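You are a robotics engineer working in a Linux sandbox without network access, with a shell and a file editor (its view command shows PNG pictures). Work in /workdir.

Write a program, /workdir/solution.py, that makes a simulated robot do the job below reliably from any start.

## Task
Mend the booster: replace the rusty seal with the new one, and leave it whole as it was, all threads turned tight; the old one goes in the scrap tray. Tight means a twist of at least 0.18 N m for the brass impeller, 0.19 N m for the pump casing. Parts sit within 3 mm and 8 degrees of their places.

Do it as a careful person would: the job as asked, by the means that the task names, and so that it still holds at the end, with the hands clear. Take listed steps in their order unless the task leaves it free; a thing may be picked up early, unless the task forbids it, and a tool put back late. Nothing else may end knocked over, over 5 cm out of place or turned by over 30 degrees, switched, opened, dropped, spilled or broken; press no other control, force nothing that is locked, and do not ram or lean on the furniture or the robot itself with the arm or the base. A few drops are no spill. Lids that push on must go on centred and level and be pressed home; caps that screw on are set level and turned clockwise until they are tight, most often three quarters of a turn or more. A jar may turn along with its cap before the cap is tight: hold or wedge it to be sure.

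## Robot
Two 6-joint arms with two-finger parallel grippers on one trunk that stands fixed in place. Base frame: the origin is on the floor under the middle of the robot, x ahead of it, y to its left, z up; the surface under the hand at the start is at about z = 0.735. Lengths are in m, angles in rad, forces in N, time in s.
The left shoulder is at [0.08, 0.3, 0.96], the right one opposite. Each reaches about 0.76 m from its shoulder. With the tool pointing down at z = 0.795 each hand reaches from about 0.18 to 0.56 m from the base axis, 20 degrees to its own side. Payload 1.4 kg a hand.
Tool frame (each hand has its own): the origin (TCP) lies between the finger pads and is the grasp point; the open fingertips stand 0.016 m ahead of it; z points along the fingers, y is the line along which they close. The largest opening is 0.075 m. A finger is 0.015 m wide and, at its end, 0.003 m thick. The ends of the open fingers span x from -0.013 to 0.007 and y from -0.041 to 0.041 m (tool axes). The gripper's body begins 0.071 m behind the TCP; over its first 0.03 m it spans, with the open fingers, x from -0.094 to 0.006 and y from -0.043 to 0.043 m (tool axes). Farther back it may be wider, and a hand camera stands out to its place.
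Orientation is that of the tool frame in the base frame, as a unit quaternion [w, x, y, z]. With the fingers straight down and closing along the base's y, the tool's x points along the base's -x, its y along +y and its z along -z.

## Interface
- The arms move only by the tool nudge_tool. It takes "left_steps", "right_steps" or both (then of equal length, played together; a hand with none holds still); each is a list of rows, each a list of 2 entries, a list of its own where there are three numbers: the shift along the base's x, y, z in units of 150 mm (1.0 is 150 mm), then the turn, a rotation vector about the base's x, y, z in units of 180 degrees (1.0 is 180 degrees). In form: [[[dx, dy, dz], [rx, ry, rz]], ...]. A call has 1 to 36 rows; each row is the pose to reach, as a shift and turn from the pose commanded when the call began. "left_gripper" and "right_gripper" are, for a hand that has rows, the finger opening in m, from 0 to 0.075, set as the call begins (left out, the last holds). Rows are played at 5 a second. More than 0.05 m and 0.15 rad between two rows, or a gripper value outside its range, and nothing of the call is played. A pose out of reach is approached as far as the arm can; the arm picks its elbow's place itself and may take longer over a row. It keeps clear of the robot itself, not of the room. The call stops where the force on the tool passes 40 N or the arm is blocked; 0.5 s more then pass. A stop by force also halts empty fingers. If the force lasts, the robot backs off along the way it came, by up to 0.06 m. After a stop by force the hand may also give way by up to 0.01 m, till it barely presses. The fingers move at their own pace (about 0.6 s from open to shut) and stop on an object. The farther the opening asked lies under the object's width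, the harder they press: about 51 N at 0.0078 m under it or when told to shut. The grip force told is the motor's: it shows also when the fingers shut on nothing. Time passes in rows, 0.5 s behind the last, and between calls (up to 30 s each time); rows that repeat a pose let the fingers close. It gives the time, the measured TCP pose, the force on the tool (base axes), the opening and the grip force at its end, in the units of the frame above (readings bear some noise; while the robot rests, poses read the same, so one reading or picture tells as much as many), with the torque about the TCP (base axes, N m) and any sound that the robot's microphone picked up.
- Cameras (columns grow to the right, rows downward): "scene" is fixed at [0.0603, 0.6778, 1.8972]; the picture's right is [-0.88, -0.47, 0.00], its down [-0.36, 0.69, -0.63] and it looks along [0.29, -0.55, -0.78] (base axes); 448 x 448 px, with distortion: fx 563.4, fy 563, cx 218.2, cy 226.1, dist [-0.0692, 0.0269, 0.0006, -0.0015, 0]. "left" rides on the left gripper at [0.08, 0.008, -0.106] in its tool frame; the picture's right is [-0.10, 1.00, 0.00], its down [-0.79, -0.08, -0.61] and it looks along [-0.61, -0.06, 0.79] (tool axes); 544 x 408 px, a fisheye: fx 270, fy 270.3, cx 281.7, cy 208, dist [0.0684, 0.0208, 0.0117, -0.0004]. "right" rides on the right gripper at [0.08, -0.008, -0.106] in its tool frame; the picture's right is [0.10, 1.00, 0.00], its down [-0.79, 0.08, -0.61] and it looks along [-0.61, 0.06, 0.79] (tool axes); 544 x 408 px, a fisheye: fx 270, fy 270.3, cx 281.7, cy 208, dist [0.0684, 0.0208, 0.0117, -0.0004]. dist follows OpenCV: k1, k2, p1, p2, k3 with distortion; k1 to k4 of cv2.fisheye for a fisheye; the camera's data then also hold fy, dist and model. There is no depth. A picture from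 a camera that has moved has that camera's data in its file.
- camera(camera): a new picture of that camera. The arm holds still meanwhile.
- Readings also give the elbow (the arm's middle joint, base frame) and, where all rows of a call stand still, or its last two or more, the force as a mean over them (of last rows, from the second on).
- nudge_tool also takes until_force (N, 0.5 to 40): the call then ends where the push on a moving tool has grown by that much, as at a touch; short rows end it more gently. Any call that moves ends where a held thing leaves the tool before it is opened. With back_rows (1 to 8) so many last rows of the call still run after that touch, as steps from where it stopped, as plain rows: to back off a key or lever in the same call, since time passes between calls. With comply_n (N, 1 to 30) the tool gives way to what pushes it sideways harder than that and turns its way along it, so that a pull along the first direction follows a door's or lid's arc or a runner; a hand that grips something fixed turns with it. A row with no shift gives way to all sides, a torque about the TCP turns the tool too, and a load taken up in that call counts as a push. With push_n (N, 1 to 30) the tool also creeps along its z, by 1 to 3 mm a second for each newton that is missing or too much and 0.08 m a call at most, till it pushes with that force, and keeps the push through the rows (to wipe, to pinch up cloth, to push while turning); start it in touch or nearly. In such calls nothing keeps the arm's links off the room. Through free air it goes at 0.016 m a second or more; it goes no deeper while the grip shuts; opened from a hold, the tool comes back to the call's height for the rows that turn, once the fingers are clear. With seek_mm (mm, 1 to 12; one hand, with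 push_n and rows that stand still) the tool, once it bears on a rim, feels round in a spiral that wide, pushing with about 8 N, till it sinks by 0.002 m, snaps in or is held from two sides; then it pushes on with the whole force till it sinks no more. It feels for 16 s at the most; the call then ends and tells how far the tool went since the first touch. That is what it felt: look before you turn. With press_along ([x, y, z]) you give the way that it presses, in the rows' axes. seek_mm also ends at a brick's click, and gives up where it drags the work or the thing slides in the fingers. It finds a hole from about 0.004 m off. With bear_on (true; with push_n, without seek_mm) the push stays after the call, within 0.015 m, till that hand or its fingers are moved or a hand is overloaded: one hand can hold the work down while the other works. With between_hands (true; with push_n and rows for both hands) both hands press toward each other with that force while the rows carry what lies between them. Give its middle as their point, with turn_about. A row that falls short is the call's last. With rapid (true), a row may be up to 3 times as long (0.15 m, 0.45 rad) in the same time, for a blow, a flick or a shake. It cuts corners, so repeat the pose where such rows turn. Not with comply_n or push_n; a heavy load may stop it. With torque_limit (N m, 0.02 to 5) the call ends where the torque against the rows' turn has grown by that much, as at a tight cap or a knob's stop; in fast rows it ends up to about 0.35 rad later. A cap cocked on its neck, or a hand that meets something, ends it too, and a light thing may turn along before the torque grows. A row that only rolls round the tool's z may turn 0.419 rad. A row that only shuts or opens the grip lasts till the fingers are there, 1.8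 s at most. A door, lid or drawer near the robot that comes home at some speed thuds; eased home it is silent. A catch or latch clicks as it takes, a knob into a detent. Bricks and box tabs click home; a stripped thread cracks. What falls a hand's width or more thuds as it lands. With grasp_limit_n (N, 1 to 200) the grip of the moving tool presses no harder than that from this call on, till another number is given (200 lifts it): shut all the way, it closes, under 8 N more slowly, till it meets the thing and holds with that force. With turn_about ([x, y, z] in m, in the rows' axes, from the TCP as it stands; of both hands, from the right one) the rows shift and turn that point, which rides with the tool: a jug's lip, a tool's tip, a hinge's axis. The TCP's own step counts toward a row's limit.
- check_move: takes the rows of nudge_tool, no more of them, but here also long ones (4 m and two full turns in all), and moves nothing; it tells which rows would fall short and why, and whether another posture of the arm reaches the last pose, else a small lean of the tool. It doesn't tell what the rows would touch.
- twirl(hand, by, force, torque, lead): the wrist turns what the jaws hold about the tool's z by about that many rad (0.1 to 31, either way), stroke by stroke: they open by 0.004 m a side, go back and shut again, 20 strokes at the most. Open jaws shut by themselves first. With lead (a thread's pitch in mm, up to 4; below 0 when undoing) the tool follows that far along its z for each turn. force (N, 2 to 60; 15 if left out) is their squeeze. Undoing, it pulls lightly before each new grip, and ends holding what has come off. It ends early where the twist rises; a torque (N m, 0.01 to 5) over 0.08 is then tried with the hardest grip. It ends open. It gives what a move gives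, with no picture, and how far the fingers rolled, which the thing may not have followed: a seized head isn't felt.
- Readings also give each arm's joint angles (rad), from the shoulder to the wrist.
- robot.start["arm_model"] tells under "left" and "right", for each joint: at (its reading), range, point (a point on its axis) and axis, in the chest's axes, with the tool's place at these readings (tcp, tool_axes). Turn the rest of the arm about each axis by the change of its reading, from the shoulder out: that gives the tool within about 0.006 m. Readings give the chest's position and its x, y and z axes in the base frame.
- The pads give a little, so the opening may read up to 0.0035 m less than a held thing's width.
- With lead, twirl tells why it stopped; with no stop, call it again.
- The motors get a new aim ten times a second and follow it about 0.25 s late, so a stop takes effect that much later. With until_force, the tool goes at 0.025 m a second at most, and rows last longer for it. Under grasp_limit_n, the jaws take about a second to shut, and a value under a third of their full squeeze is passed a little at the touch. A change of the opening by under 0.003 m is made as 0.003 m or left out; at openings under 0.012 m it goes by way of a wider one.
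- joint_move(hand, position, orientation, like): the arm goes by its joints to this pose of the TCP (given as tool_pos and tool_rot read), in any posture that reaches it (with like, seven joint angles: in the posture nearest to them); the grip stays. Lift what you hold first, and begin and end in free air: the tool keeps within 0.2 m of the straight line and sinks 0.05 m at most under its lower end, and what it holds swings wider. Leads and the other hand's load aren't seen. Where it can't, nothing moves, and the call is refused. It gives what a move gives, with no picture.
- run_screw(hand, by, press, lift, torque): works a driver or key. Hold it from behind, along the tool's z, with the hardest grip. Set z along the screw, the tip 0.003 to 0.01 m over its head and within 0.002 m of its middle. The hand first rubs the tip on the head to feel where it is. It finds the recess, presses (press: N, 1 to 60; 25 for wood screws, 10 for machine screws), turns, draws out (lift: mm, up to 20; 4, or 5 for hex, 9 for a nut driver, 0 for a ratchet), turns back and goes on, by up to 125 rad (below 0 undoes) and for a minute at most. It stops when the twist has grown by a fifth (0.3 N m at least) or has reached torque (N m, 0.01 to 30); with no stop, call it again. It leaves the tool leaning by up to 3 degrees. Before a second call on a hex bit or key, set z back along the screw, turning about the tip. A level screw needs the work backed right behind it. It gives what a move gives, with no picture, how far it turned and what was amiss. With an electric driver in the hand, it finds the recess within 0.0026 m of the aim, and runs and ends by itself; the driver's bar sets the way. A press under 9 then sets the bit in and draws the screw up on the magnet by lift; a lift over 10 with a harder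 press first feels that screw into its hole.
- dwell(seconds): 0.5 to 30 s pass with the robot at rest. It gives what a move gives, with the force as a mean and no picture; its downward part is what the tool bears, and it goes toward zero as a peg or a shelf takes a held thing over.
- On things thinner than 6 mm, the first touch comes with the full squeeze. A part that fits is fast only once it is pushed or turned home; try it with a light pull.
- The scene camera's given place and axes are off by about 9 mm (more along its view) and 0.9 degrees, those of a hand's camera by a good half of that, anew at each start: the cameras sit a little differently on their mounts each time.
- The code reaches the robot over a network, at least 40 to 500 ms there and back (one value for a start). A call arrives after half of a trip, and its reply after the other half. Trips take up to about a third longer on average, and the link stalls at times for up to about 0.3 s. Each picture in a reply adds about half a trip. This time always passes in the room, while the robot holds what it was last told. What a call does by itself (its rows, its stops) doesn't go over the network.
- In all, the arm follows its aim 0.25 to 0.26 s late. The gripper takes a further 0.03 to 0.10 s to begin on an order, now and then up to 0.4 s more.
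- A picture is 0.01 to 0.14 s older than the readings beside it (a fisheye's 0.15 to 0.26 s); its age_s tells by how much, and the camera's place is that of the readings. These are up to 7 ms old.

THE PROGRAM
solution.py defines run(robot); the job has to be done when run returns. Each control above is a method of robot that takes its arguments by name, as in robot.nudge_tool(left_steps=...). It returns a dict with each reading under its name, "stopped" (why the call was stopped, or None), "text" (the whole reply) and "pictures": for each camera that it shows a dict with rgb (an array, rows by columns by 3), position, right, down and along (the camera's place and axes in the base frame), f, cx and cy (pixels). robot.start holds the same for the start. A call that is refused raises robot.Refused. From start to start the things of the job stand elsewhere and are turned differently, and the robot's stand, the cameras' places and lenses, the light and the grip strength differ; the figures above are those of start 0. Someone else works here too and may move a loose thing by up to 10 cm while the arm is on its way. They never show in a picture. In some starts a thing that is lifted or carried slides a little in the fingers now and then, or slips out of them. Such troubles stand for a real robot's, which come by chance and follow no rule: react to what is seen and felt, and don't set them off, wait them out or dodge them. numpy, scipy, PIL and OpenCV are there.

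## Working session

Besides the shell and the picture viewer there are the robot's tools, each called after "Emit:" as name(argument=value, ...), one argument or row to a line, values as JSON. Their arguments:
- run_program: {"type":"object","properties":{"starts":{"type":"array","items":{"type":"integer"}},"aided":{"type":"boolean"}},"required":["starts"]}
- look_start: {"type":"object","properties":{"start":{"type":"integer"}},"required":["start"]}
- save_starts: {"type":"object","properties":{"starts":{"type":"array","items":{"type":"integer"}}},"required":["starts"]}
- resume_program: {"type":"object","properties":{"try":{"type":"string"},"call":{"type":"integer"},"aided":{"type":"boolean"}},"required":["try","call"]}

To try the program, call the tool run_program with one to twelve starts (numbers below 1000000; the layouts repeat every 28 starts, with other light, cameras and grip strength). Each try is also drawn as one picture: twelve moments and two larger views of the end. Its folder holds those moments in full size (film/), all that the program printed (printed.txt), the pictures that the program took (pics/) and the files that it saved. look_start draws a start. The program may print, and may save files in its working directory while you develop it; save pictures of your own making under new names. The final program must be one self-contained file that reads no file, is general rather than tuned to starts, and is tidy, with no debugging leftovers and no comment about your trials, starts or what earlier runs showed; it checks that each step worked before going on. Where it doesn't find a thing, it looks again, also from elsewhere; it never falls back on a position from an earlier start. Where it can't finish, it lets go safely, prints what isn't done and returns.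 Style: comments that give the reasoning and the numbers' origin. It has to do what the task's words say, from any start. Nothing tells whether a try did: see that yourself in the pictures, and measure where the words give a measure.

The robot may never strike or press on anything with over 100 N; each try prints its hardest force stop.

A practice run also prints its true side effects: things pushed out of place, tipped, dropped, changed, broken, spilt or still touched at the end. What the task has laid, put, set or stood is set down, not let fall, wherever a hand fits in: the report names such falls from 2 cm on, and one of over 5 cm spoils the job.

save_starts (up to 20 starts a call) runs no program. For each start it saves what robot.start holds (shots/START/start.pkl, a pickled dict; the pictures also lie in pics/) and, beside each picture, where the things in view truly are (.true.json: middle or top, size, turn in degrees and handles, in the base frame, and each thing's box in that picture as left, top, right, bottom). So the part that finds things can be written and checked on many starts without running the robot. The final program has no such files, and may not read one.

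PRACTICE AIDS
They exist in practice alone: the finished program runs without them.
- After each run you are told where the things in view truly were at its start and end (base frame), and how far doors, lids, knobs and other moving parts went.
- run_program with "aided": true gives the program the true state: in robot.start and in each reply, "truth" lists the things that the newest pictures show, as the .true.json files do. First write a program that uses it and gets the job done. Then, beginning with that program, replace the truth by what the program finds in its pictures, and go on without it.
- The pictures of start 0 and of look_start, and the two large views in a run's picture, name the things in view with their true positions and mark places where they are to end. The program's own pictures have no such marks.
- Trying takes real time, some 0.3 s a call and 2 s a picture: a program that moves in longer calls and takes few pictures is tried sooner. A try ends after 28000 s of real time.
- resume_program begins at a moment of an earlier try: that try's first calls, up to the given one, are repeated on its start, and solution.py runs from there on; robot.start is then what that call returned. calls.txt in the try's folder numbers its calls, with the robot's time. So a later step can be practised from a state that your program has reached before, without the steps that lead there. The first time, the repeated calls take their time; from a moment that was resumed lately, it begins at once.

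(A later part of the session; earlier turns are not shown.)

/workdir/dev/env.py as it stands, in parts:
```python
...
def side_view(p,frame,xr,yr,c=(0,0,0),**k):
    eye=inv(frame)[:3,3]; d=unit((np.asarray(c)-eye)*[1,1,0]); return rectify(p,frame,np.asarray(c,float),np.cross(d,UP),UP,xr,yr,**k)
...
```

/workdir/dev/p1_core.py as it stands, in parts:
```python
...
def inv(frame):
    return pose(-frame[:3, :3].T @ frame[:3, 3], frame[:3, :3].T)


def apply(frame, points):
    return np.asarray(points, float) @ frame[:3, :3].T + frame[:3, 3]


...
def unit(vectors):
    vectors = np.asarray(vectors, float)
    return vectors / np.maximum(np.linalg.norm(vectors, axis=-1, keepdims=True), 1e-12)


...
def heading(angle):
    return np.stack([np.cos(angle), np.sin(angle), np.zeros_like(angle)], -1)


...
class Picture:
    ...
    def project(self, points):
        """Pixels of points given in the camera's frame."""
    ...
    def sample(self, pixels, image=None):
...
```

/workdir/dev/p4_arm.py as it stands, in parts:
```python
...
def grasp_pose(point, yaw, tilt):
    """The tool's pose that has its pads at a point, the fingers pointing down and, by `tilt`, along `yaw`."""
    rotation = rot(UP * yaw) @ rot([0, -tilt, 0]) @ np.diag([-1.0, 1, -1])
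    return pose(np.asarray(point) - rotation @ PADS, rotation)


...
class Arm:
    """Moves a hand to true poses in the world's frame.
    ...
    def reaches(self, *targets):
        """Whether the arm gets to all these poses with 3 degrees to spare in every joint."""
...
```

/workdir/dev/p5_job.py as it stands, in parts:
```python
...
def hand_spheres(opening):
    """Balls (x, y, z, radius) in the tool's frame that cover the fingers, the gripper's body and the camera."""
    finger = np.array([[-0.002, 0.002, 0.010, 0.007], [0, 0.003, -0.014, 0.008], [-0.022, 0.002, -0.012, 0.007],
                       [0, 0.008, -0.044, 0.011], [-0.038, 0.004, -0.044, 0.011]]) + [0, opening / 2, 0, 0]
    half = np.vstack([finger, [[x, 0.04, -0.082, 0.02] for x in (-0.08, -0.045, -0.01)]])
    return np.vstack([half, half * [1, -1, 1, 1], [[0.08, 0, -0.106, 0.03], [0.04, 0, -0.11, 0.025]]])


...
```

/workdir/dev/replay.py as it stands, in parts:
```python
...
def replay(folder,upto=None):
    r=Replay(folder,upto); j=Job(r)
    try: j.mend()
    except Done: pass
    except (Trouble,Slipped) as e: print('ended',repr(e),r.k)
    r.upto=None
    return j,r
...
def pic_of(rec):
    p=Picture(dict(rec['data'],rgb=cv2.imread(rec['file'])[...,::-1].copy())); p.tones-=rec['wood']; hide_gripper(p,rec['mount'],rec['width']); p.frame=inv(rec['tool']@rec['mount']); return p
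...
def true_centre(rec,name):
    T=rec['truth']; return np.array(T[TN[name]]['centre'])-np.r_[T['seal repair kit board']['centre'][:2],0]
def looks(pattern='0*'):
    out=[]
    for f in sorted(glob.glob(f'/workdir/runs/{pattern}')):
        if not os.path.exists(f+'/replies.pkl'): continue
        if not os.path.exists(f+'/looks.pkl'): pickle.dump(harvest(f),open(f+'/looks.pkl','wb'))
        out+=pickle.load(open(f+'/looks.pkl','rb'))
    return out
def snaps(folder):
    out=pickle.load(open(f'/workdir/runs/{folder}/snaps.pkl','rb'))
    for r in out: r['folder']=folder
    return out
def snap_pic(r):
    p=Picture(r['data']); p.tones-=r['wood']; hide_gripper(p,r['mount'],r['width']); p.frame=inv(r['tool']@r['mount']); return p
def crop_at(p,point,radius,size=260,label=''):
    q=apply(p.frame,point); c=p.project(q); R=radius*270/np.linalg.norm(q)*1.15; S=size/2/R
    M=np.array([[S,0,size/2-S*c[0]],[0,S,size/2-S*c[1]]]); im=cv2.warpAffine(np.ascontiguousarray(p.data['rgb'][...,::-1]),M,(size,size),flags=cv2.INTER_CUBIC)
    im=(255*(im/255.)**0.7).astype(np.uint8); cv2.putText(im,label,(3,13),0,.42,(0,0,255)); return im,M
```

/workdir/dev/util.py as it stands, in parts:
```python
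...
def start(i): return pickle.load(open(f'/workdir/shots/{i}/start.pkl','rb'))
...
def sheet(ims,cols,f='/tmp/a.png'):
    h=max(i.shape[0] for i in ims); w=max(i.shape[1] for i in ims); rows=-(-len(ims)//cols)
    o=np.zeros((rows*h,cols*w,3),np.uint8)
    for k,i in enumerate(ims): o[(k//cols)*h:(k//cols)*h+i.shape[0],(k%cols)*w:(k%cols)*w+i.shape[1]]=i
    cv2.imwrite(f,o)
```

View /tmp/a.png

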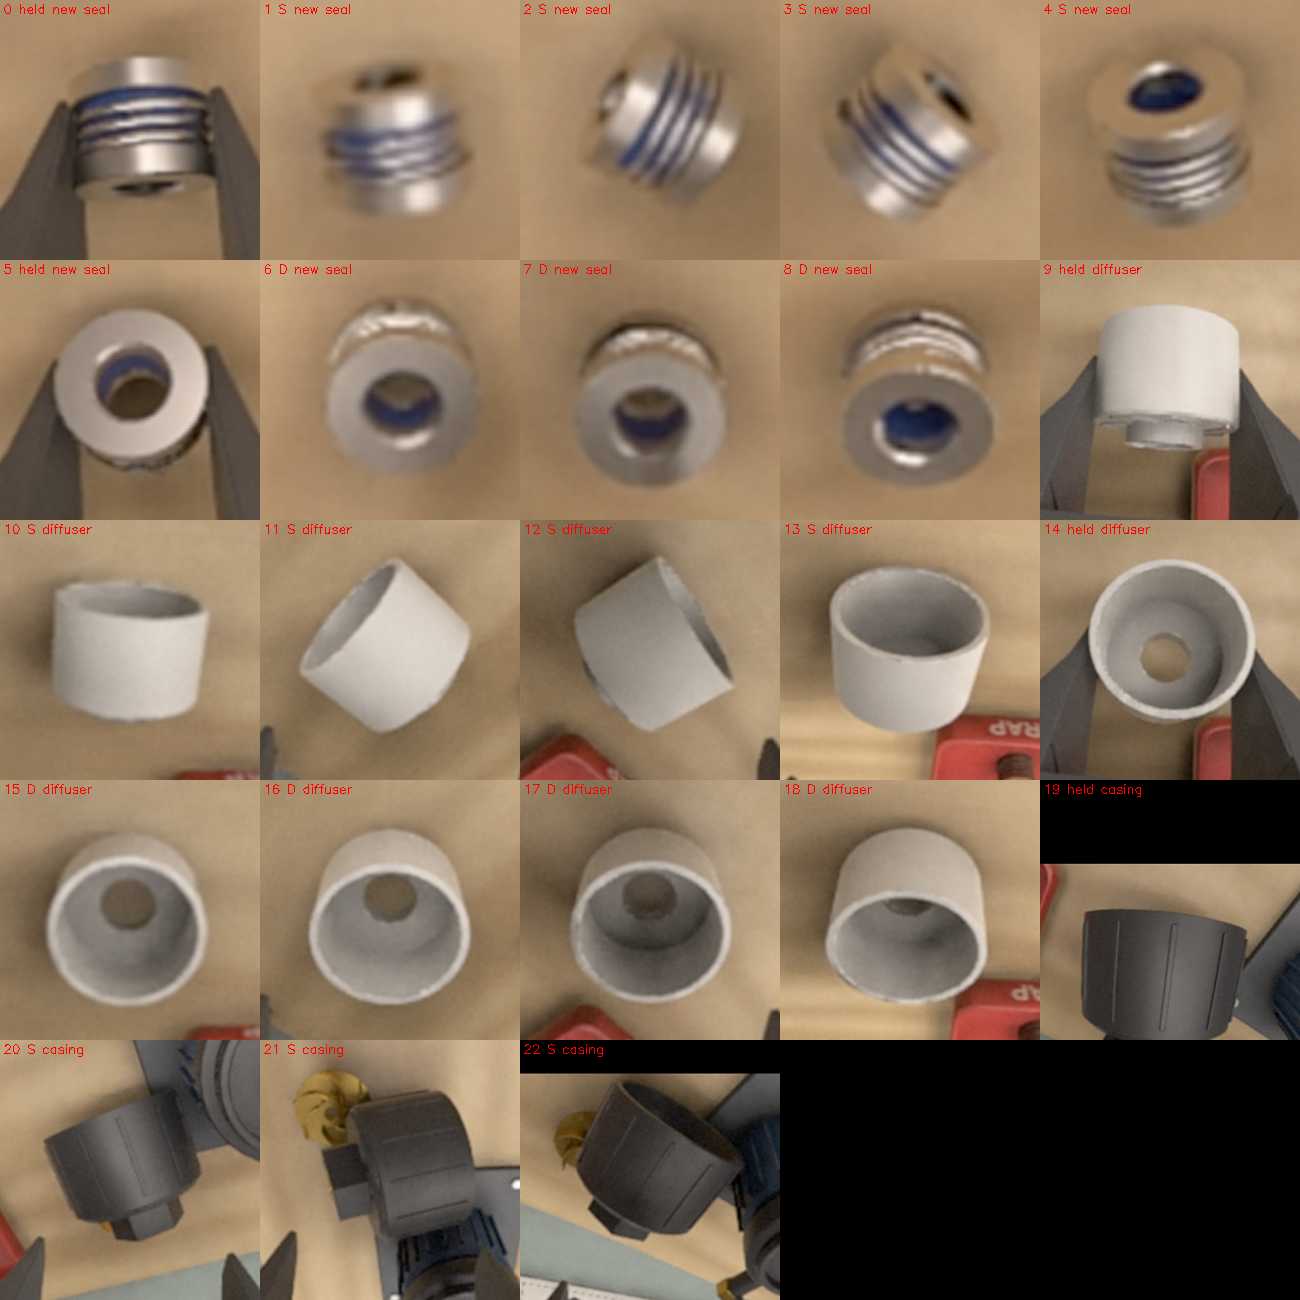

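```bash
cd /workdir/dev; cut -c1-210 ../runs/027_start7/log.txt | sed -n 1,32p;  cat > /tmp/t7.py <<'E'
exec(open('/workdir/dev/env.py').read()); exec(open('/workdir/dev/replay.py').read())
S=snaps('027_start7'); ims=[]
for i in (0,2,3):
    r=S[i]; p=snap_pic(r); ims.append(crop_at(p,true_centre(r,'new seal'),0.018,420,f"{i} {r['tag']}")[0])
L=[r for r in looks('024_start8') if r['part']=='new seal'][:1]+[r for r in looks('024_start13') if r['part']=='new seal'][:1]
for r in L: p=pic_of(r); ims.append(crop_at(p,true_centre(r,'new seal'),0.018,420,'upright held')[0])
r=S[8]; p=snap_pic(r); ims.append(crop_at(p,true_centre(r,'new seal'),0.018,420,f"8 {r['tag']}")[0])
sheet(ims,3)
E
python /tmp/t7.py
```

```text
   4  564.3 look l [30.8 154.3 825.6] y-6 sh 0.78/180 sur [-0.8 1.2 -0.7] [0.2 0.4 0.6] pump [1.2 0.5] [0.6]
   7  574.7 settle 3 [0.7 0.0 -0.1] [0.1 -0.3 0.3]
  15  584.7 lower True to 767.1 lag [2.6] [1.9 -1.0 47.2] [-0.2 -0.9 39.4] [-0.2 0.6 32.5] [1.3 -0.7 26.8] [0.1 0.5 19.0] [-0.4 -0.3 11.8] [0.1 0.0 5.4] [-0.4 0.5 -0.0]
  19  594.3 look l [83.9 245.6 782.2] y-7 sh 0.95/108 sur [5.1 -3.0 -0.8] [-0.4 -0.4 -0.4] pump [1.2 0.5] [0.6]
  20  596.3 lower True to 761.7 lag [-2.1] [17.4 -2.8 0.6]
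  25  605.0 look l [19.3 261.7 944.9] y-6 sh 0.85/357 sur [-1.8 -0.4 1.6] [-0.0 0.3 0.1] pump [1.2 0.5] [0.6]
  27  608.6 look l [23.4 269.5 860.7] y-56 sh 0.94/192 sur [1.3 4.5 1.4] [0.3 0.5 0.3] pump [1.2 0.5] [0.6]
  29  613.9 look l [19.9 256.6 853.5] y45 sh 0.95/112 sur [-1.4 -4.6 -1.0] [-0.2 -0.8 -0.3] pump [1.2 0.5] [0.6]
  31  617.5 look l [21.1 265.5 854.9] y-5 sh 0.88/186 sur [0.6 1.9 -1.1] [-0.0 0.5 0.3] pump [1.2 0.5] [0.6]
  33  619.6 look l [21.0 263.5 821.0] y-7 sh 0.86/174 sur [-0.9 -0.9 -0.5] [0.0 0.1 -0.4] pump [1.2 0.5] [0.6]
  35  626.7 settle 2 [-0.8 0.2 -0.7] [0.0 0.2 -0.2]
  43  636.7 lower True to 767.1 lag [1.1] [0.7 0.2 47.0] [-0.1 0.3 40.0] [-3.2 0.3 29.6] [0.2 -0.1 24.2] [1.9 -0.1 18.1] [-0.1 -0.1 10.8] [0.2 -0.5 3.0] [0.4 0.2 0.3]
  47  646.9 look l [105.5 250.7 765.9] y-6 sh 0.99/55 sur [1.2 1.5 -2.1] [-0.0 -0.1 0.5] pump [1.2 0.5] [0.6]
  47  646.9 lower True to 774.6 lag [0.6] 
  52  658.1 look l [115.4 253.1 852.9] y-57 sh 0.84/224 sur [0.2 0.9 1.5] [0.2 0.8 -0.2] pump [1.2 0.5] [0.6]
  54  663.5 look l [114.6 246.8 853.3] y45 sh 0.96/68 sur [-1.0 -2.4 -0.4] [-0.3 -0.9 -0.3] pump [1.2 0.5] [0.6]
  56  667.1 look l [115.8 253.5 854.6] y-6 sh 1.00/94 sur [-0.6 1.7 0.6] [-0.1 -0.1 0.2] pump [1.2 0.5] [0.6]
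  60  677.0 look r [63.5 -120.0 824.6] y22 sh 0.80/169 sur [2.0 0.1 -2.2] [-0.1 0.1 0.8] pump [1.2 0.5] [0.6]
  63  687.3 settle 3 [1.0 0.2 0.0] [-0.1 -0.3 0.1]
  68  693.6 lower False to 767.1 lag [12.4] [0.7 0.2 46.0] [0.5 0.1 39.1] [-1.0 0.3 31.4] [0.6 0.2 27.3] [0.1 1.1 26.8]
  74  706.9 look r [-73.2 -272.8 834.6] y-5 sh 0.46/192 sur [-1.4 2.2 0.7] [0.1 -0.3 -0.2] pump [1.2 0.5] [0.6]
  76  713.9 settle 2 [-0.0 0.4 -0.5] [-0.1 -0.1 -0.3]
  84  724.0 lower True to 775.1 lag [1.6] [0.7 -0.3 45.6] [1.1 0.3 37.7] [-0.5 0.1 30.0] [0.9 0.4 23.1] [1.3 0.3 16.8] [-1.0 -0.7 9.4] [0.2 0.2 2.5] [0.4 0.3 -0.8]
  88  733.1 look r [-19.0 -330.8 807.2] y-6 sh 0.86/115 sur [1.0 -0.9 -1.2] [0.4 -0.4 -0.9] pump [1.2 0.5] [0.6]
  90  736.2 lower False to 778.8 lag [-0.9] [1.0 0.1 16.5] [1.1 -0.5 15.6]
  95  744.7 look r [-43.5 -330.3 950.3] y-5 sh 0.84/257 sur [-2.0 -0.8 2.1] [0.0 0.3 0.3] pump [1.2 0.5] [0.6]
  97  748.3 look r [-41.2 -324.6 862.7] y-55 sh 0.98/81 sur [-0.5 2.7 1.6] [-0.2 -0.3 0.4] pump [1.2 0.5] [0.6]
  99  753.5 look r [-40.2 -333.1 856.4] y46 sh 0.91/155 sur [-0.5 -2.4 -0.6] [-0.4 0.5 -0.5] pump [1.2 0.5] [0.6]
 101  757.1 look r [-38.7 -327.8 854.8] y-4 sh 0.81/143 sur [3.0 -0.3 -3.0] [0.4 -0.2 0.4] pump [1.2 0.5] [0.6]
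 103  759.2 look r [-43.5 -327.9 839.4] y-5 sh 0.60/132 sur [-2.3 0.7 1.6] [0.1 0.1 -0.1] pump [1.2 0.5] [0.6]
 104  763.1 settle 1 [0.7 -0.3 0.1] [-0.2 0.3 0.0]
 112  773.1 lower True to 782.1 lag [2.0] [1.7 -0.2 45.5] [-0.5 0.0 38.0] [-2.1 0.2 30.8] [1.3 0.0 24.9] [-0.8 0.7 17.6] [-0.3 0.2 9.7] [1.8 -0.6 3.4] [0.3 -0.0 -0.4]
```

View /tmp/a.png

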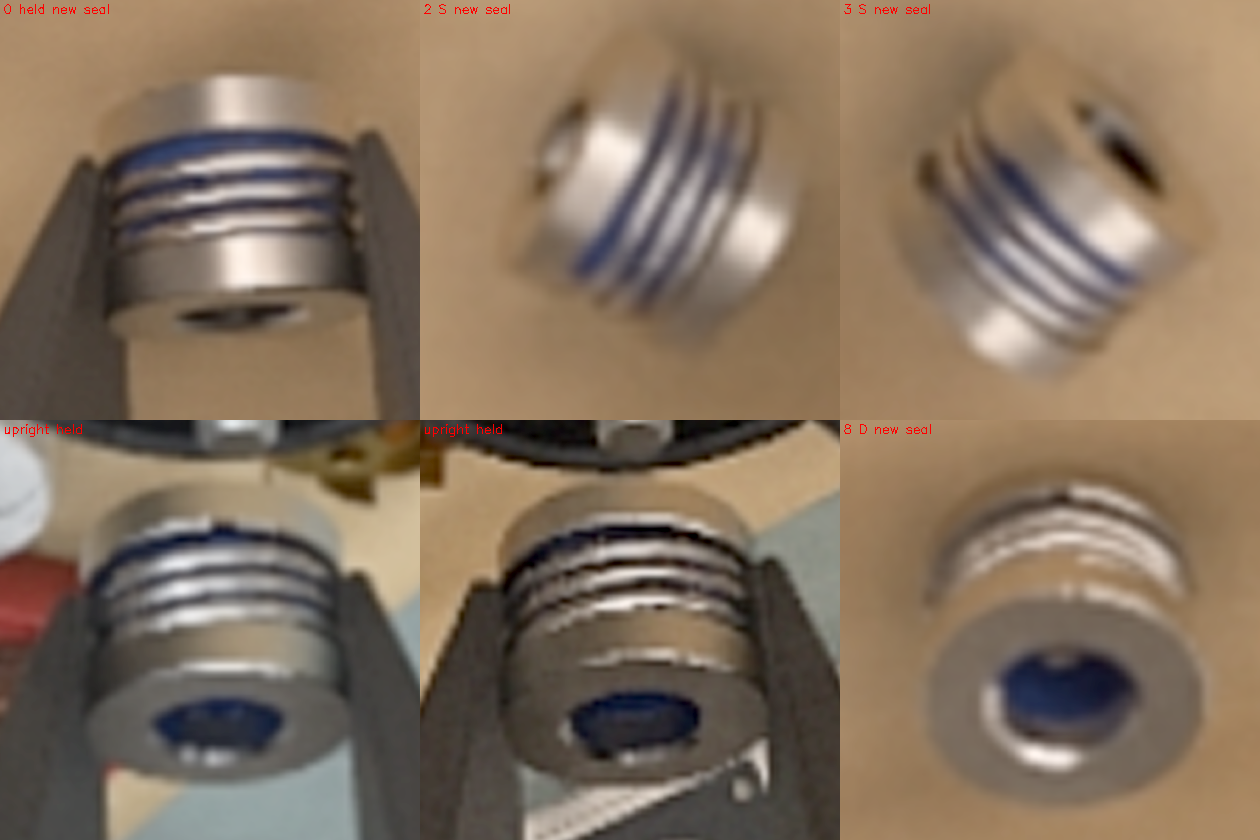

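```bash
cd /workdir/dev; cat > /tmp/t8.py <<'E'
exec(open('/workdir/dev/env.py').read())
class R: start=start(0)
arm=Arm(R,'left'); print(arm.kinematics.limits.T)
sh=arm.kinematics.points[0]
for rad in (0.2,0.25,0.3,0.35,0.4,0.45,0.5,0.55,0.6):
    row=[]
    for dy in (0,0.5,1.0,1.57,2.0,-1.57):
        ok=[t for t in range(-55,60,5) if arm.reaches(grasp_pose([sh[0]+rad,sh[1],0.765],dy,np.radians(t)),grasp_pose([sh[0]+rad,sh[1],0.83],dy,np.radians(t)))]
        row.append(f'{min(ok):4d}..{max(ok):3d}' if ok else '    -    ')
    print(rad,' | '.join(row))
for t in range(-55,60,5):
    T=grasp_pose([0,0,0],0,np.radians(t)); s=hand_spheres(0.07); z=apply(T,s[:,:3])[:,2]-s[:,3]
    print(t,'tips',round(z[[0,8]].min()*1000,1),'wedge',round(z[[1,2,3,4]].min()*1000,1),'body',round(z[[5,6,7]].min()*1000,1),'cam',round(z[-2:].min()*1000,1))
E
python /tmp/t8.py
```

```text
[[-2.5831 -1.5359  0.0349 -1.5359  0.0349 -2.0595]
 [ 3.0194  2.0595  3.0543  1.5359  3.1067  2.0595]]
0.2  -50..  0 |  -50..  0 |  -55.. 15 |  -55.. 35 |  -55.. 10 |  -55.. 35
0.25  -40.. 15 |  -40.. 25 |  -55.. 55 |  -55.. 40 |  -55.. 10 |  -55.. 40
0.3  -30.. 55 |  -35.. 55 |  -45.. 55 |  -55.. 45 |  -55.. 10 |  -55.. 45
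0.35  -20.. 55 |  -25.. 55 |  -35.. 55 |  -55.. 50 |  -55.. 10 |  -55.. 45
0.4  -10.. 55 |  -15.. 55 |  -25.. 55 |  -55.. 50 |  -55.. 10 |  -55.. 50
0.45   -5.. 55 |   -5.. 55 |  -15.. 55 |  -55.. 55 |  -55.. 10 |  -55.. 55
0.5    5.. 55 |    5.. 55 |    5.. 55 |  -30.. 40 |  -55.. 10 |  -30.. 40
0.55   20.. 55 |   20.. 55 |   25.. 55 |     -     |  -50..-10 |     -    
0.6   30.. 55 |   30.. 55 |   45.. 55 |     -     |     -     |     -    
-55 tips -8.7 wedge -12.5 body -32.8 cam 76.5
-50 tips -8.9 wedge -10.1 body -22.5 cam 82.4
-45 tips -9.1 wedge -7.7 body -12.2 cam 87.4
-40 tips -9.3 wedge -5.3 body -2.0 cam 91.6
-35 tips -9.5 wedge -2.9 body 8.2 cam 94.9
-30 tips -9.6 wedge -0.5 body 18.1 cam 97.3
-25 tips -9.7 wedge 1.8 body 27.7 cam 98.8
-20 tips -9.8 wedge 4.0 body 37.0 cam 99.3
-15 tips -9.9 wedge 6.2 body 45.8 cam 98.9
-10 tips -10.0 wedge 8.2 body 54.1 cam 95.5
-5 tips -10.0 wedge 10.2 body 61.9 cam 89.7
0 tips -10.0 wedge 12.0 body 69.0 cam 83.0
5 tips -10.0 wedge 12.7 body 69.4 cam 75.4
10 tips -10.0 wedge 12.3 body 69.0 cam 67.0
15 tips -9.9 wedge 11.8 body 68.0 cam 57.9
20 tips -9.8 wedge 11.0 body 66.4 cam 48.1
25 tips -9.7 wedge 10.2 body 64.0 cam 37.8
30 tips -9.6 wedge 9.2 body 61.1 cam 26.9
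35 tips -9.5 wedge 8.1 body 57.5 cam 15.5
40 tips -9.3 wedge 6.8 body 53.3 cam 3.9
45 tips -9.1 wedge 5.4 body 48.6 cam -8.1
50 tips -8.9 wedge 4.0 body 43.3 cam -20.2
55 tips -8.7 wedge 2.4 body 37.6 cam -32.4
```

```bash
cd /workdir/dev; cat > /tmp/t9.py <<'E'
exec(open('/workdir/dev/env.py').read()); exec(open('/workdir/dev/replay.py').read())
S=snaps('027_start7')
# side views of the held (known pose) casing and diffuser, for their profiles
ims=[]
for i,n,xr,yr in ((9,'diffuser',(-36,36),(-6,56)),(20,'casing',(-48,48),(-8,80))):
    r=S[i]; p=snap_pic(r)
    if i==9: f=inv(r['mount'])@r['hold']
    else: continue
    ims.append(side_view(p,f,xr,yr,S=7))
L=[r for r in looks('024_start13') if r['part']=='casing'][:1]+[r for r in looks('024_start13') if r['part']=='impeller'][:1]
for r,xr,yr in zip(L,((-48,48),(-34,34)),((-18,90),(-14,30))):
    p=pic_of(r); ims.append(side_view(p,inv(r['mount'])@r['hold'],xr,yr,S=5 if xr[1]>40 else 7))
sheet(ims,3)
for i in (1,2,3,4):
    r=S[i]; p=snap_pic(r); c=true_centre(r,'new seal'); eye=inv(p.frame)[:3,3]; a=heading(np.radians(-6+180))
    out=unit((eye-c)-a*((eye-c)@a))
    pts=c+0.012*out+np.outer(np.arange(-12,13,2)*1e-3,a); print(i); print(p.sample(p.project(apply(p.frame,pts)),p.tones).T.round(2))
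E
python /tmp/t9.py
```

```text
1
[[-0.33 -0.18 -0.14 -0.16 -0.14  0.12 -0.14 -0.14 -0.1   0.15  0.08 -0.35 -1.01]
 [-0.15 -0.33 -0.41 -0.45 -0.54 -0.59 -0.6  -0.66 -0.6  -0.48 -0.38 -0.22 -0.15]
 [-0.03 -0.1  -0.14 -0.15 -0.17 -0.2  -0.19 -0.21 -0.19 -0.16 -0.12 -0.06 -0.02]]
2
[[-0.6  -0.29 -0.26 -0.45 -0.35 -0.09 -0.44 -0.2  -0.27  0.15  0.12 -0.26 -0.4 ]
 [-0.1  -0.37 -0.4  -0.4  -0.55 -0.6  -0.63 -0.65 -0.61 -0.46 -0.42 -0.29 -0.21]
 [-0.02 -0.11 -0.13 -0.13 -0.17 -0.2  -0.19 -0.2  -0.19 -0.15 -0.14 -0.08 -0.06]]
3
[[-0.36 -0.34 -0.32 -0.4  -0.26 -0.12 -0.38 -0.16 -0.44 -0.06 -0.07 -0.3  -1.31]
 [-0.09 -0.29 -0.39 -0.43 -0.6  -0.63 -0.55 -0.6  -0.62 -0.43 -0.38 -0.15 -0.09]
 [-0.01 -0.08 -0.12 -0.13 -0.19 -0.2  -0.16 -0.18 -0.18 -0.14 -0.12 -0.03  0.02]]
4
[[-0.47 -0.66 -0.49 -0.27 -0.22  0.08 -0.31 -0.44 -0.64 -0.54 -0.12 -0.34 -0.43]
 [-0.07 -0.25 -0.36 -0.42 -0.45 -0.51 -0.48 -0.47 -0.35 -0.29 -0.31 -0.   -0.06]
 [-0.01 -0.06 -0.11 -0.14 -0.15 -0.18 -0.15 -0.15 -0.09 -0.08 -0.09  0.02  0.01]]
```

View /tmp/a.png

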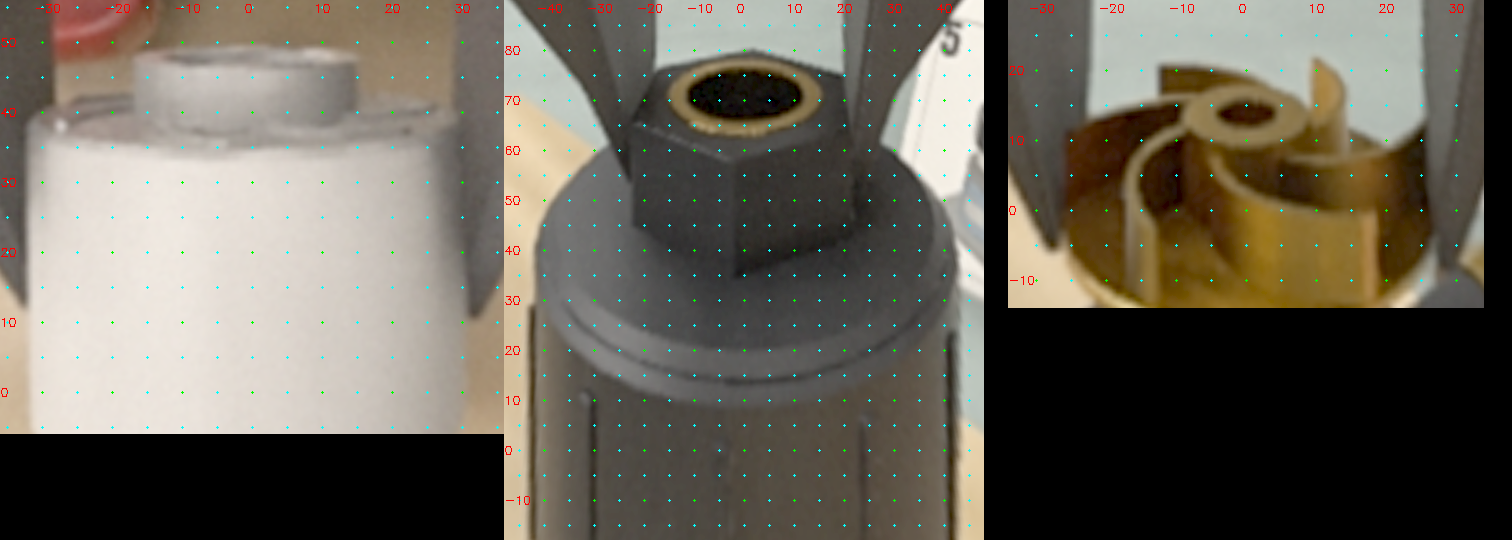

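```bash
cd /workdir/dev; wc -l *.py *.sh; cat p1_core.py
```

```text
   29 ba.py
   46 base0.py
   92 dbg.py
   23 env.py
   27 kin.py
  251 p1_core.py
  177 p2_models.py
  171 p3_parts.py
  254 p4_arm.py
  649 p5_job.py
   84 replay.py
   14 undist.py
   27 util.py
    2 mk.sh
    3 x.sh
 1849 total
from functools import partial

import numpy as np
import cv2
from scipy.spatial.transform import Rotation

# ---------------------------------------------------------------- geometry

UP = np.array([0.0, 0.0, 1.0])


def rot(vector):
    return cv2.Rodrigues(np.asarray(vector, float))[0]


def rotvec(matrix):
    return Rotation.from_matrix(matrix).as_rotvec()


def pose(position=(0, 0, 0), rotation=np.eye(3)):
    frame = np.eye(4)
    frame[:3, :3], frame[:3, 3] = rotation, position
    return frame


def inv(frame):
    return pose(-frame[:3, :3].T @ frame[:3, 3], frame[:3, :3].T)


def apply(frame, points):
    return np.asarray(points, float) @ frame[:3, :3].T + frame[:3, 3]


def about(pivot, turn, shift=(0, 0, 0)):
    """The rigid motion that turns about a pivot and then shifts."""
    matrix = rot(turn)
    return pose(np.asarray(pivot) - matrix @ pivot + shift, matrix)


def flat_pose(x, y, yaw=0.0, z=0.0):
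    return pose([x, y, z], rot(UP * yaw))


def yaw_of(frame):
    """The heading of a frame whose y axis is level: that axis points a quarter turn to the left of it."""
    return np.arctan2(-frame[0, 1], frame[1, 1])


def unit(vectors):
    vectors = np.asarray(vectors, float)
    return vectors / np.maximum(np.linalg.norm(vectors, axis=-1, keepdims=True), 1e-12)


def wrap(angle, period=2 * np.pi):
    return (angle + period / 2) % period - period / 2


def heading(angle):
    return np.stack([np.cos(angle), np.sin(angle), np.zeros_like(angle)], -1)


# ---------------------------------------------------------------- pictures

BRIGHT, WARM, COLOUR = range(3)
BOARD, PLATE, SCREWS, FLANGE, OUTLINE, HOLE, DETAIL = range(7)
GAMMA = 2.2


def contrast(change, channel, sign):
    """How far a change of colour goes the expected way: in brightness, in warmth, or any way at all."""
    red, green, blue = np.moveaxis(change, -1, 0)
    return np.where(channel == COLOUR, np.sqrt((change**2).mean(-1)),
                    sign * np.where(channel == BRIGHT, (red + green + blue) / 3, red - 0.5 * (green + blue)))


class Picture:
    """A picture with its lens, and the channels in which edges are sought."""

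    def __init__(self, data):
        self.data = data
        # A lens blurs light, not grey levels: edges lie true only where the gamma is undone.
        self.light = cv2.GaussianBlur((np.asarray(data["rgb"], np.float32) / 255)**GAMMA, (0, 0), 0.6)
        self.rgb = 255 * self.light**(1 / GAMMA)
        self.height, self.width = self.rgb.shape[:2]
        self.focal = np.array([data["f"], data.get("fy", data["f"])])
        self.centre = np.array([data["cx"], data["cy"]])
        self.given = pose(data["position"], Rotation.from_matrix(
            np.column_stack([data["right"], data["down"], data["along"]])).as_matrix())
        self.hidden = np.zeros((self.height, self.width), np.uint8)
        # Brightness, warmth and redness as logarithms, so that exposure and colour cast only add a constant.
        red, green, blue = np.moveaxis(np.log(self.rgb + 10), -1, 0)
        self.tones = np.stack([(red + green + blue) / 3, red - blue, red - green], -1)

    def project(self, points):
        """Pixels of points given in the camera's frame."""
        k = self.data["dist"]
        x, y, z = np.moveaxis(points, -1, 0)
        off = np.maximum(np.hypot(x, y), 1e-9)
        angle = np.arctan2(off, z)
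        if self.data["model"] == "fisheye":
            a = np.minimum(angle, 1.6)
            radius = a * (1 + k[0] * a**2 + k[1] * a**4 + k[2] * a**6 + k[3] * a**8)
        else:
            a = np.tan(np.minimum(angle, 0.9))
            radius = a * (1 + k[0] * a**2 + k[1] * a**4)
        return np.stack([x, y], -1) * (radius / off)[..., None] * self.focal + self.centre

    def rays(self, pixels):
        """Unit rays in the camera's frame through pixels of a fisheye."""
        plane = (np.asarray(pixels, float) - self.centre) / self.focal
        radius = np.maximum(np.linalg.norm(plane, axis=-1), 1e-9)
        a, k = np.linspace(0, 1.5, 600), self.data["dist"]
        angle = np.interp(radius, a * (1 + k[0] * a**2 + k[1] * a**4 + k[2] * a**6 + k[3] * a**8), a)
        return np.concatenate([plane * (np.sin(angle) / radius)[..., None], np.cos(angle)[..., None]], -1)

    def sample(self, pixels, image=None):
        image = self.rgb if image is None else image
        flat = np.asarray(pixels, np.float32).reshape(-1, 2)
        rows = -(-len(flat) // 1000) or 1
        grid = np.zeros((rows * 1000, 2), np.float32)
        grid[:len(flat)] = flat
        values = cv2.remap(image, grid.reshape(rows, 1000, 2), None, cv2.INTER_LINEAR,
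                           borderMode=cv2.BORDER_REPLICATE)
        return values.reshape(rows * 1000, -1)[:len(flat)].reshape(np.shape(pixels)[:-1] + image.shape[2:])

    def shows(self, pixels, margin=3):
        inside = ((pixels >= margin) & (pixels < np.array([self.width, self.height]) - 1 - margin)).all(-1)
        return inside & (self.sample(pixels, self.hidden) == 0)

    def hide(self, points, margin):
        """Mask the convex outline of points given in the camera's frame."""
        hull = cv2.convexHull(np.round(self.project(points)).astype(np.int32).reshape(-1, 2))
        cv2.fillConvexPoly(self.hidden, hull, 255)
        cv2.polylines(self.hidden, [hull], True, 255, 2 * margin + 1)

    def wood_tone(self):
        """The board's tone, in a picture from above: it makes up the warmest quarter."""
        tones = self.tones[self.hidden == 0]
        return np.median(tones[tones[:, 1] > np.percentile(tones[:, 1], 75)], 0)

    def edge_offsets(self, pixels, normals, channel, sign, reach):
        """How far along each normal the best edge lies, and how strong it is."""
        steps = np.arange(-reach - 2, reach + 2.01, 0.5)
        across = normals[:, ::-1] * [1, -1]
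        line = pixels[:, None] + steps[:, None] * normals[:, None]
        light = sum(self.sample(line + k * across[:, None], self.light) for k in (-1, 0, 1)) / 3
        each = np.arange(len(pixels))

        def slopes(colour):
            slope = ((colour[:, 4:] - colour[:, :-4]) + 2 * (colour[:, 3:-1] - colour[:, 1:-3])) / 4
            return contrast(slope, channel[:, None], sign[:, None])

        strength, linear = slopes(255 * light**(1 / GAMMA)), slopes(light)
        steps = steps[2:-2]
        peak = (strength[:, 1:-1] >= strength[:, :-2]) & (strength[:, 1:-1] > strength[:, 2:])
        merit = np.where(peak, strength[:, 1:-1], 0) * np.exp(-0.5 * (steps[1:-1] / (0.9 * reach))**2)
        best = merit.argmax(1) + 1
        found = np.where(merit.max(1) > 0, strength[each, best], 0)
        near = np.clip(best[:, None] + np.arange(-2, 3), 1, len(steps) - 2)
        best = near[each, linear[each[:, None], near].argmax(1)]
        a, b, c = (linear[each, best + k] for k in (-1, 0, 1))
        fine = np.clip(0.5 * (a - c) / np.minimum(a - 2 * b + c, -1e-9), -0.5, 0.5)
        return steps[best] + 0.5 * fine, found


class Edges:
    """Points on a body's edges: place, tangent, a direction that leads across the edge, and what is
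    expected that way (a channel, and +1 if it rises, -1 if it falls)."""

    def __init__(self):
        self.parts = []

    def add(self, points, tangents, across, channel, sign=1, group=0, weight=1.0):
        shape = np.shape(points)
        self.parts.append([np.asarray(points, float), np.broadcast_to(tangents, shape), np.broadcast_to(across, shape)]
                          + [np.broadcast_to(value, shape[:1]) for value in (channel, sign, group, weight)])

    def line(self, start, end, count, *what, **more):
        share = (np.arange(count)[:, None] + 0.5) / count
        start, end = np.asarray(start, float), np.asarray(end, float)
        self.add(start + share * (end - start), unit(end - start), *what, **more)

    def arrays(self):
        return [np.concatenate(column) for column in zip(*self.parts)]


def edge_pixels(picture, place, edges):
    """The visible edge points with their pixels and the edges' normals in the picture.

    `place(points, group)` takes points to the camera's frame.
    """
    points, tangents, across, channel, sign, group, weight = edges.arrays()
    pixels, ahead, beside = (picture.project(place(points + 2e-4 * way, group)) for way in (0, tangents, across))
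    normals = unit(ahead - pixels)[:, ::-1] * [1, -1]
    normals *= np.sign(((beside - pixels) * normals).sum(1))[:, None]
    seen = picture.shows(pixels)
    return [column[seen] for column in (points, pixels, normals, channel, sign, group, weight)]


class Fit:
    """Pulls a body's edges onto the edges of a picture.

    `frame` is the first guess of the body's pose in the camera's frame, and `model(eye)` gives its edges as seen
    from a place in its own frame. `spread` tells how far the guess may be off: three shifts and three turns about
    `pivot`, in the body's axes; three more entries let the BOARD's edges slide and turn under the rest.
    `reaches` says how many pixels are searched in each round.
    """

    def __init__(self, picture, frame, model, spread, reaches, pivot=(0, 0, 0), start=()):
        self.guess, self.pivot, spread = frame, np.asarray(pivot, float), np.asarray(spread, float)
        count = len(spread)
        x = np.r_[start, np.zeros(count - len(start))]
        self.good, self.group, self.doubt = np.zeros(0), np.zeros(0), spread
        for reach in reaches:
            edges = model(inv(self.body(x))[:3, 3])
            points, pixels, normals, channel, sign, group, weight = edge_pixels(picture, partial(self.place, x), edges)
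            if len(points) < 8:
                break
            offsets, strength = picture.edge_offsets(pixels, normals, channel, sign, reach)
            # The pictures' grain gives slopes of up to 2 grey levels a pixel.
            trust = np.clip((strength - 1.5) / 4, 0, 1)
            nudged = np.stack([self.place(y, points, group) for y in x + 1e-5 * np.eye(count)])
            slopes = (((picture.project(nudged) - pixels) * normals).sum(-1) / 1e-5).T * spread
            step = np.zeros(count)
            for scale in np.geomspace(reach, max(0.25 * reach, 0.45), 5):
                left = offsets - slopes @ step
                weights = weight * trust / (1 + (left / scale)**2)**2 / max(0.25 * reach, 0.6)**2
                information = slopes.T @ (slopes * weights[:, None]) + np.eye(count)
                step = np.linalg.solve(information, slopes.T @ (weights * offsets) - x / spread)
            x = x + step * spread
            self.good, self.group = trust * np.exp(-0.5 * ((offsets - slopes @ step) / 0.8)**2), group
            self.doubt = np.sqrt(np.diag(np.linalg.inv(information))) * spread
            self.debug = points, pixels, normals, offsets, offsets - slopes @ step, self.good, group  # DEV
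        self.x, self.frame = x, self.body(x)
        self.merit = self.good.sum() - 0.5 * ((x / spread)**2).sum()

    def body(self, x):
        return self.guess @ about(self.pivot, x[3:6], x[:3])

    def place(self, x, points, group):
        if len(x) > 6:
            points = np.where((group == BOARD)[:, None], apply(flat_pose(*x[6:]), points), points)
        return apply(self.body(x), points)

    def count(self, *groups):
        """How many points of these groups of edges, or of all, are in view."""
        return np.isin(self.group, groups or self.group).sum()

    def share(self, *groups):
        """The share of them that lies on an edge of the picture."""
        return self.good[np.isin(self.group, groups or self.group)].sum() / max(self.count(*groups), 1)
```

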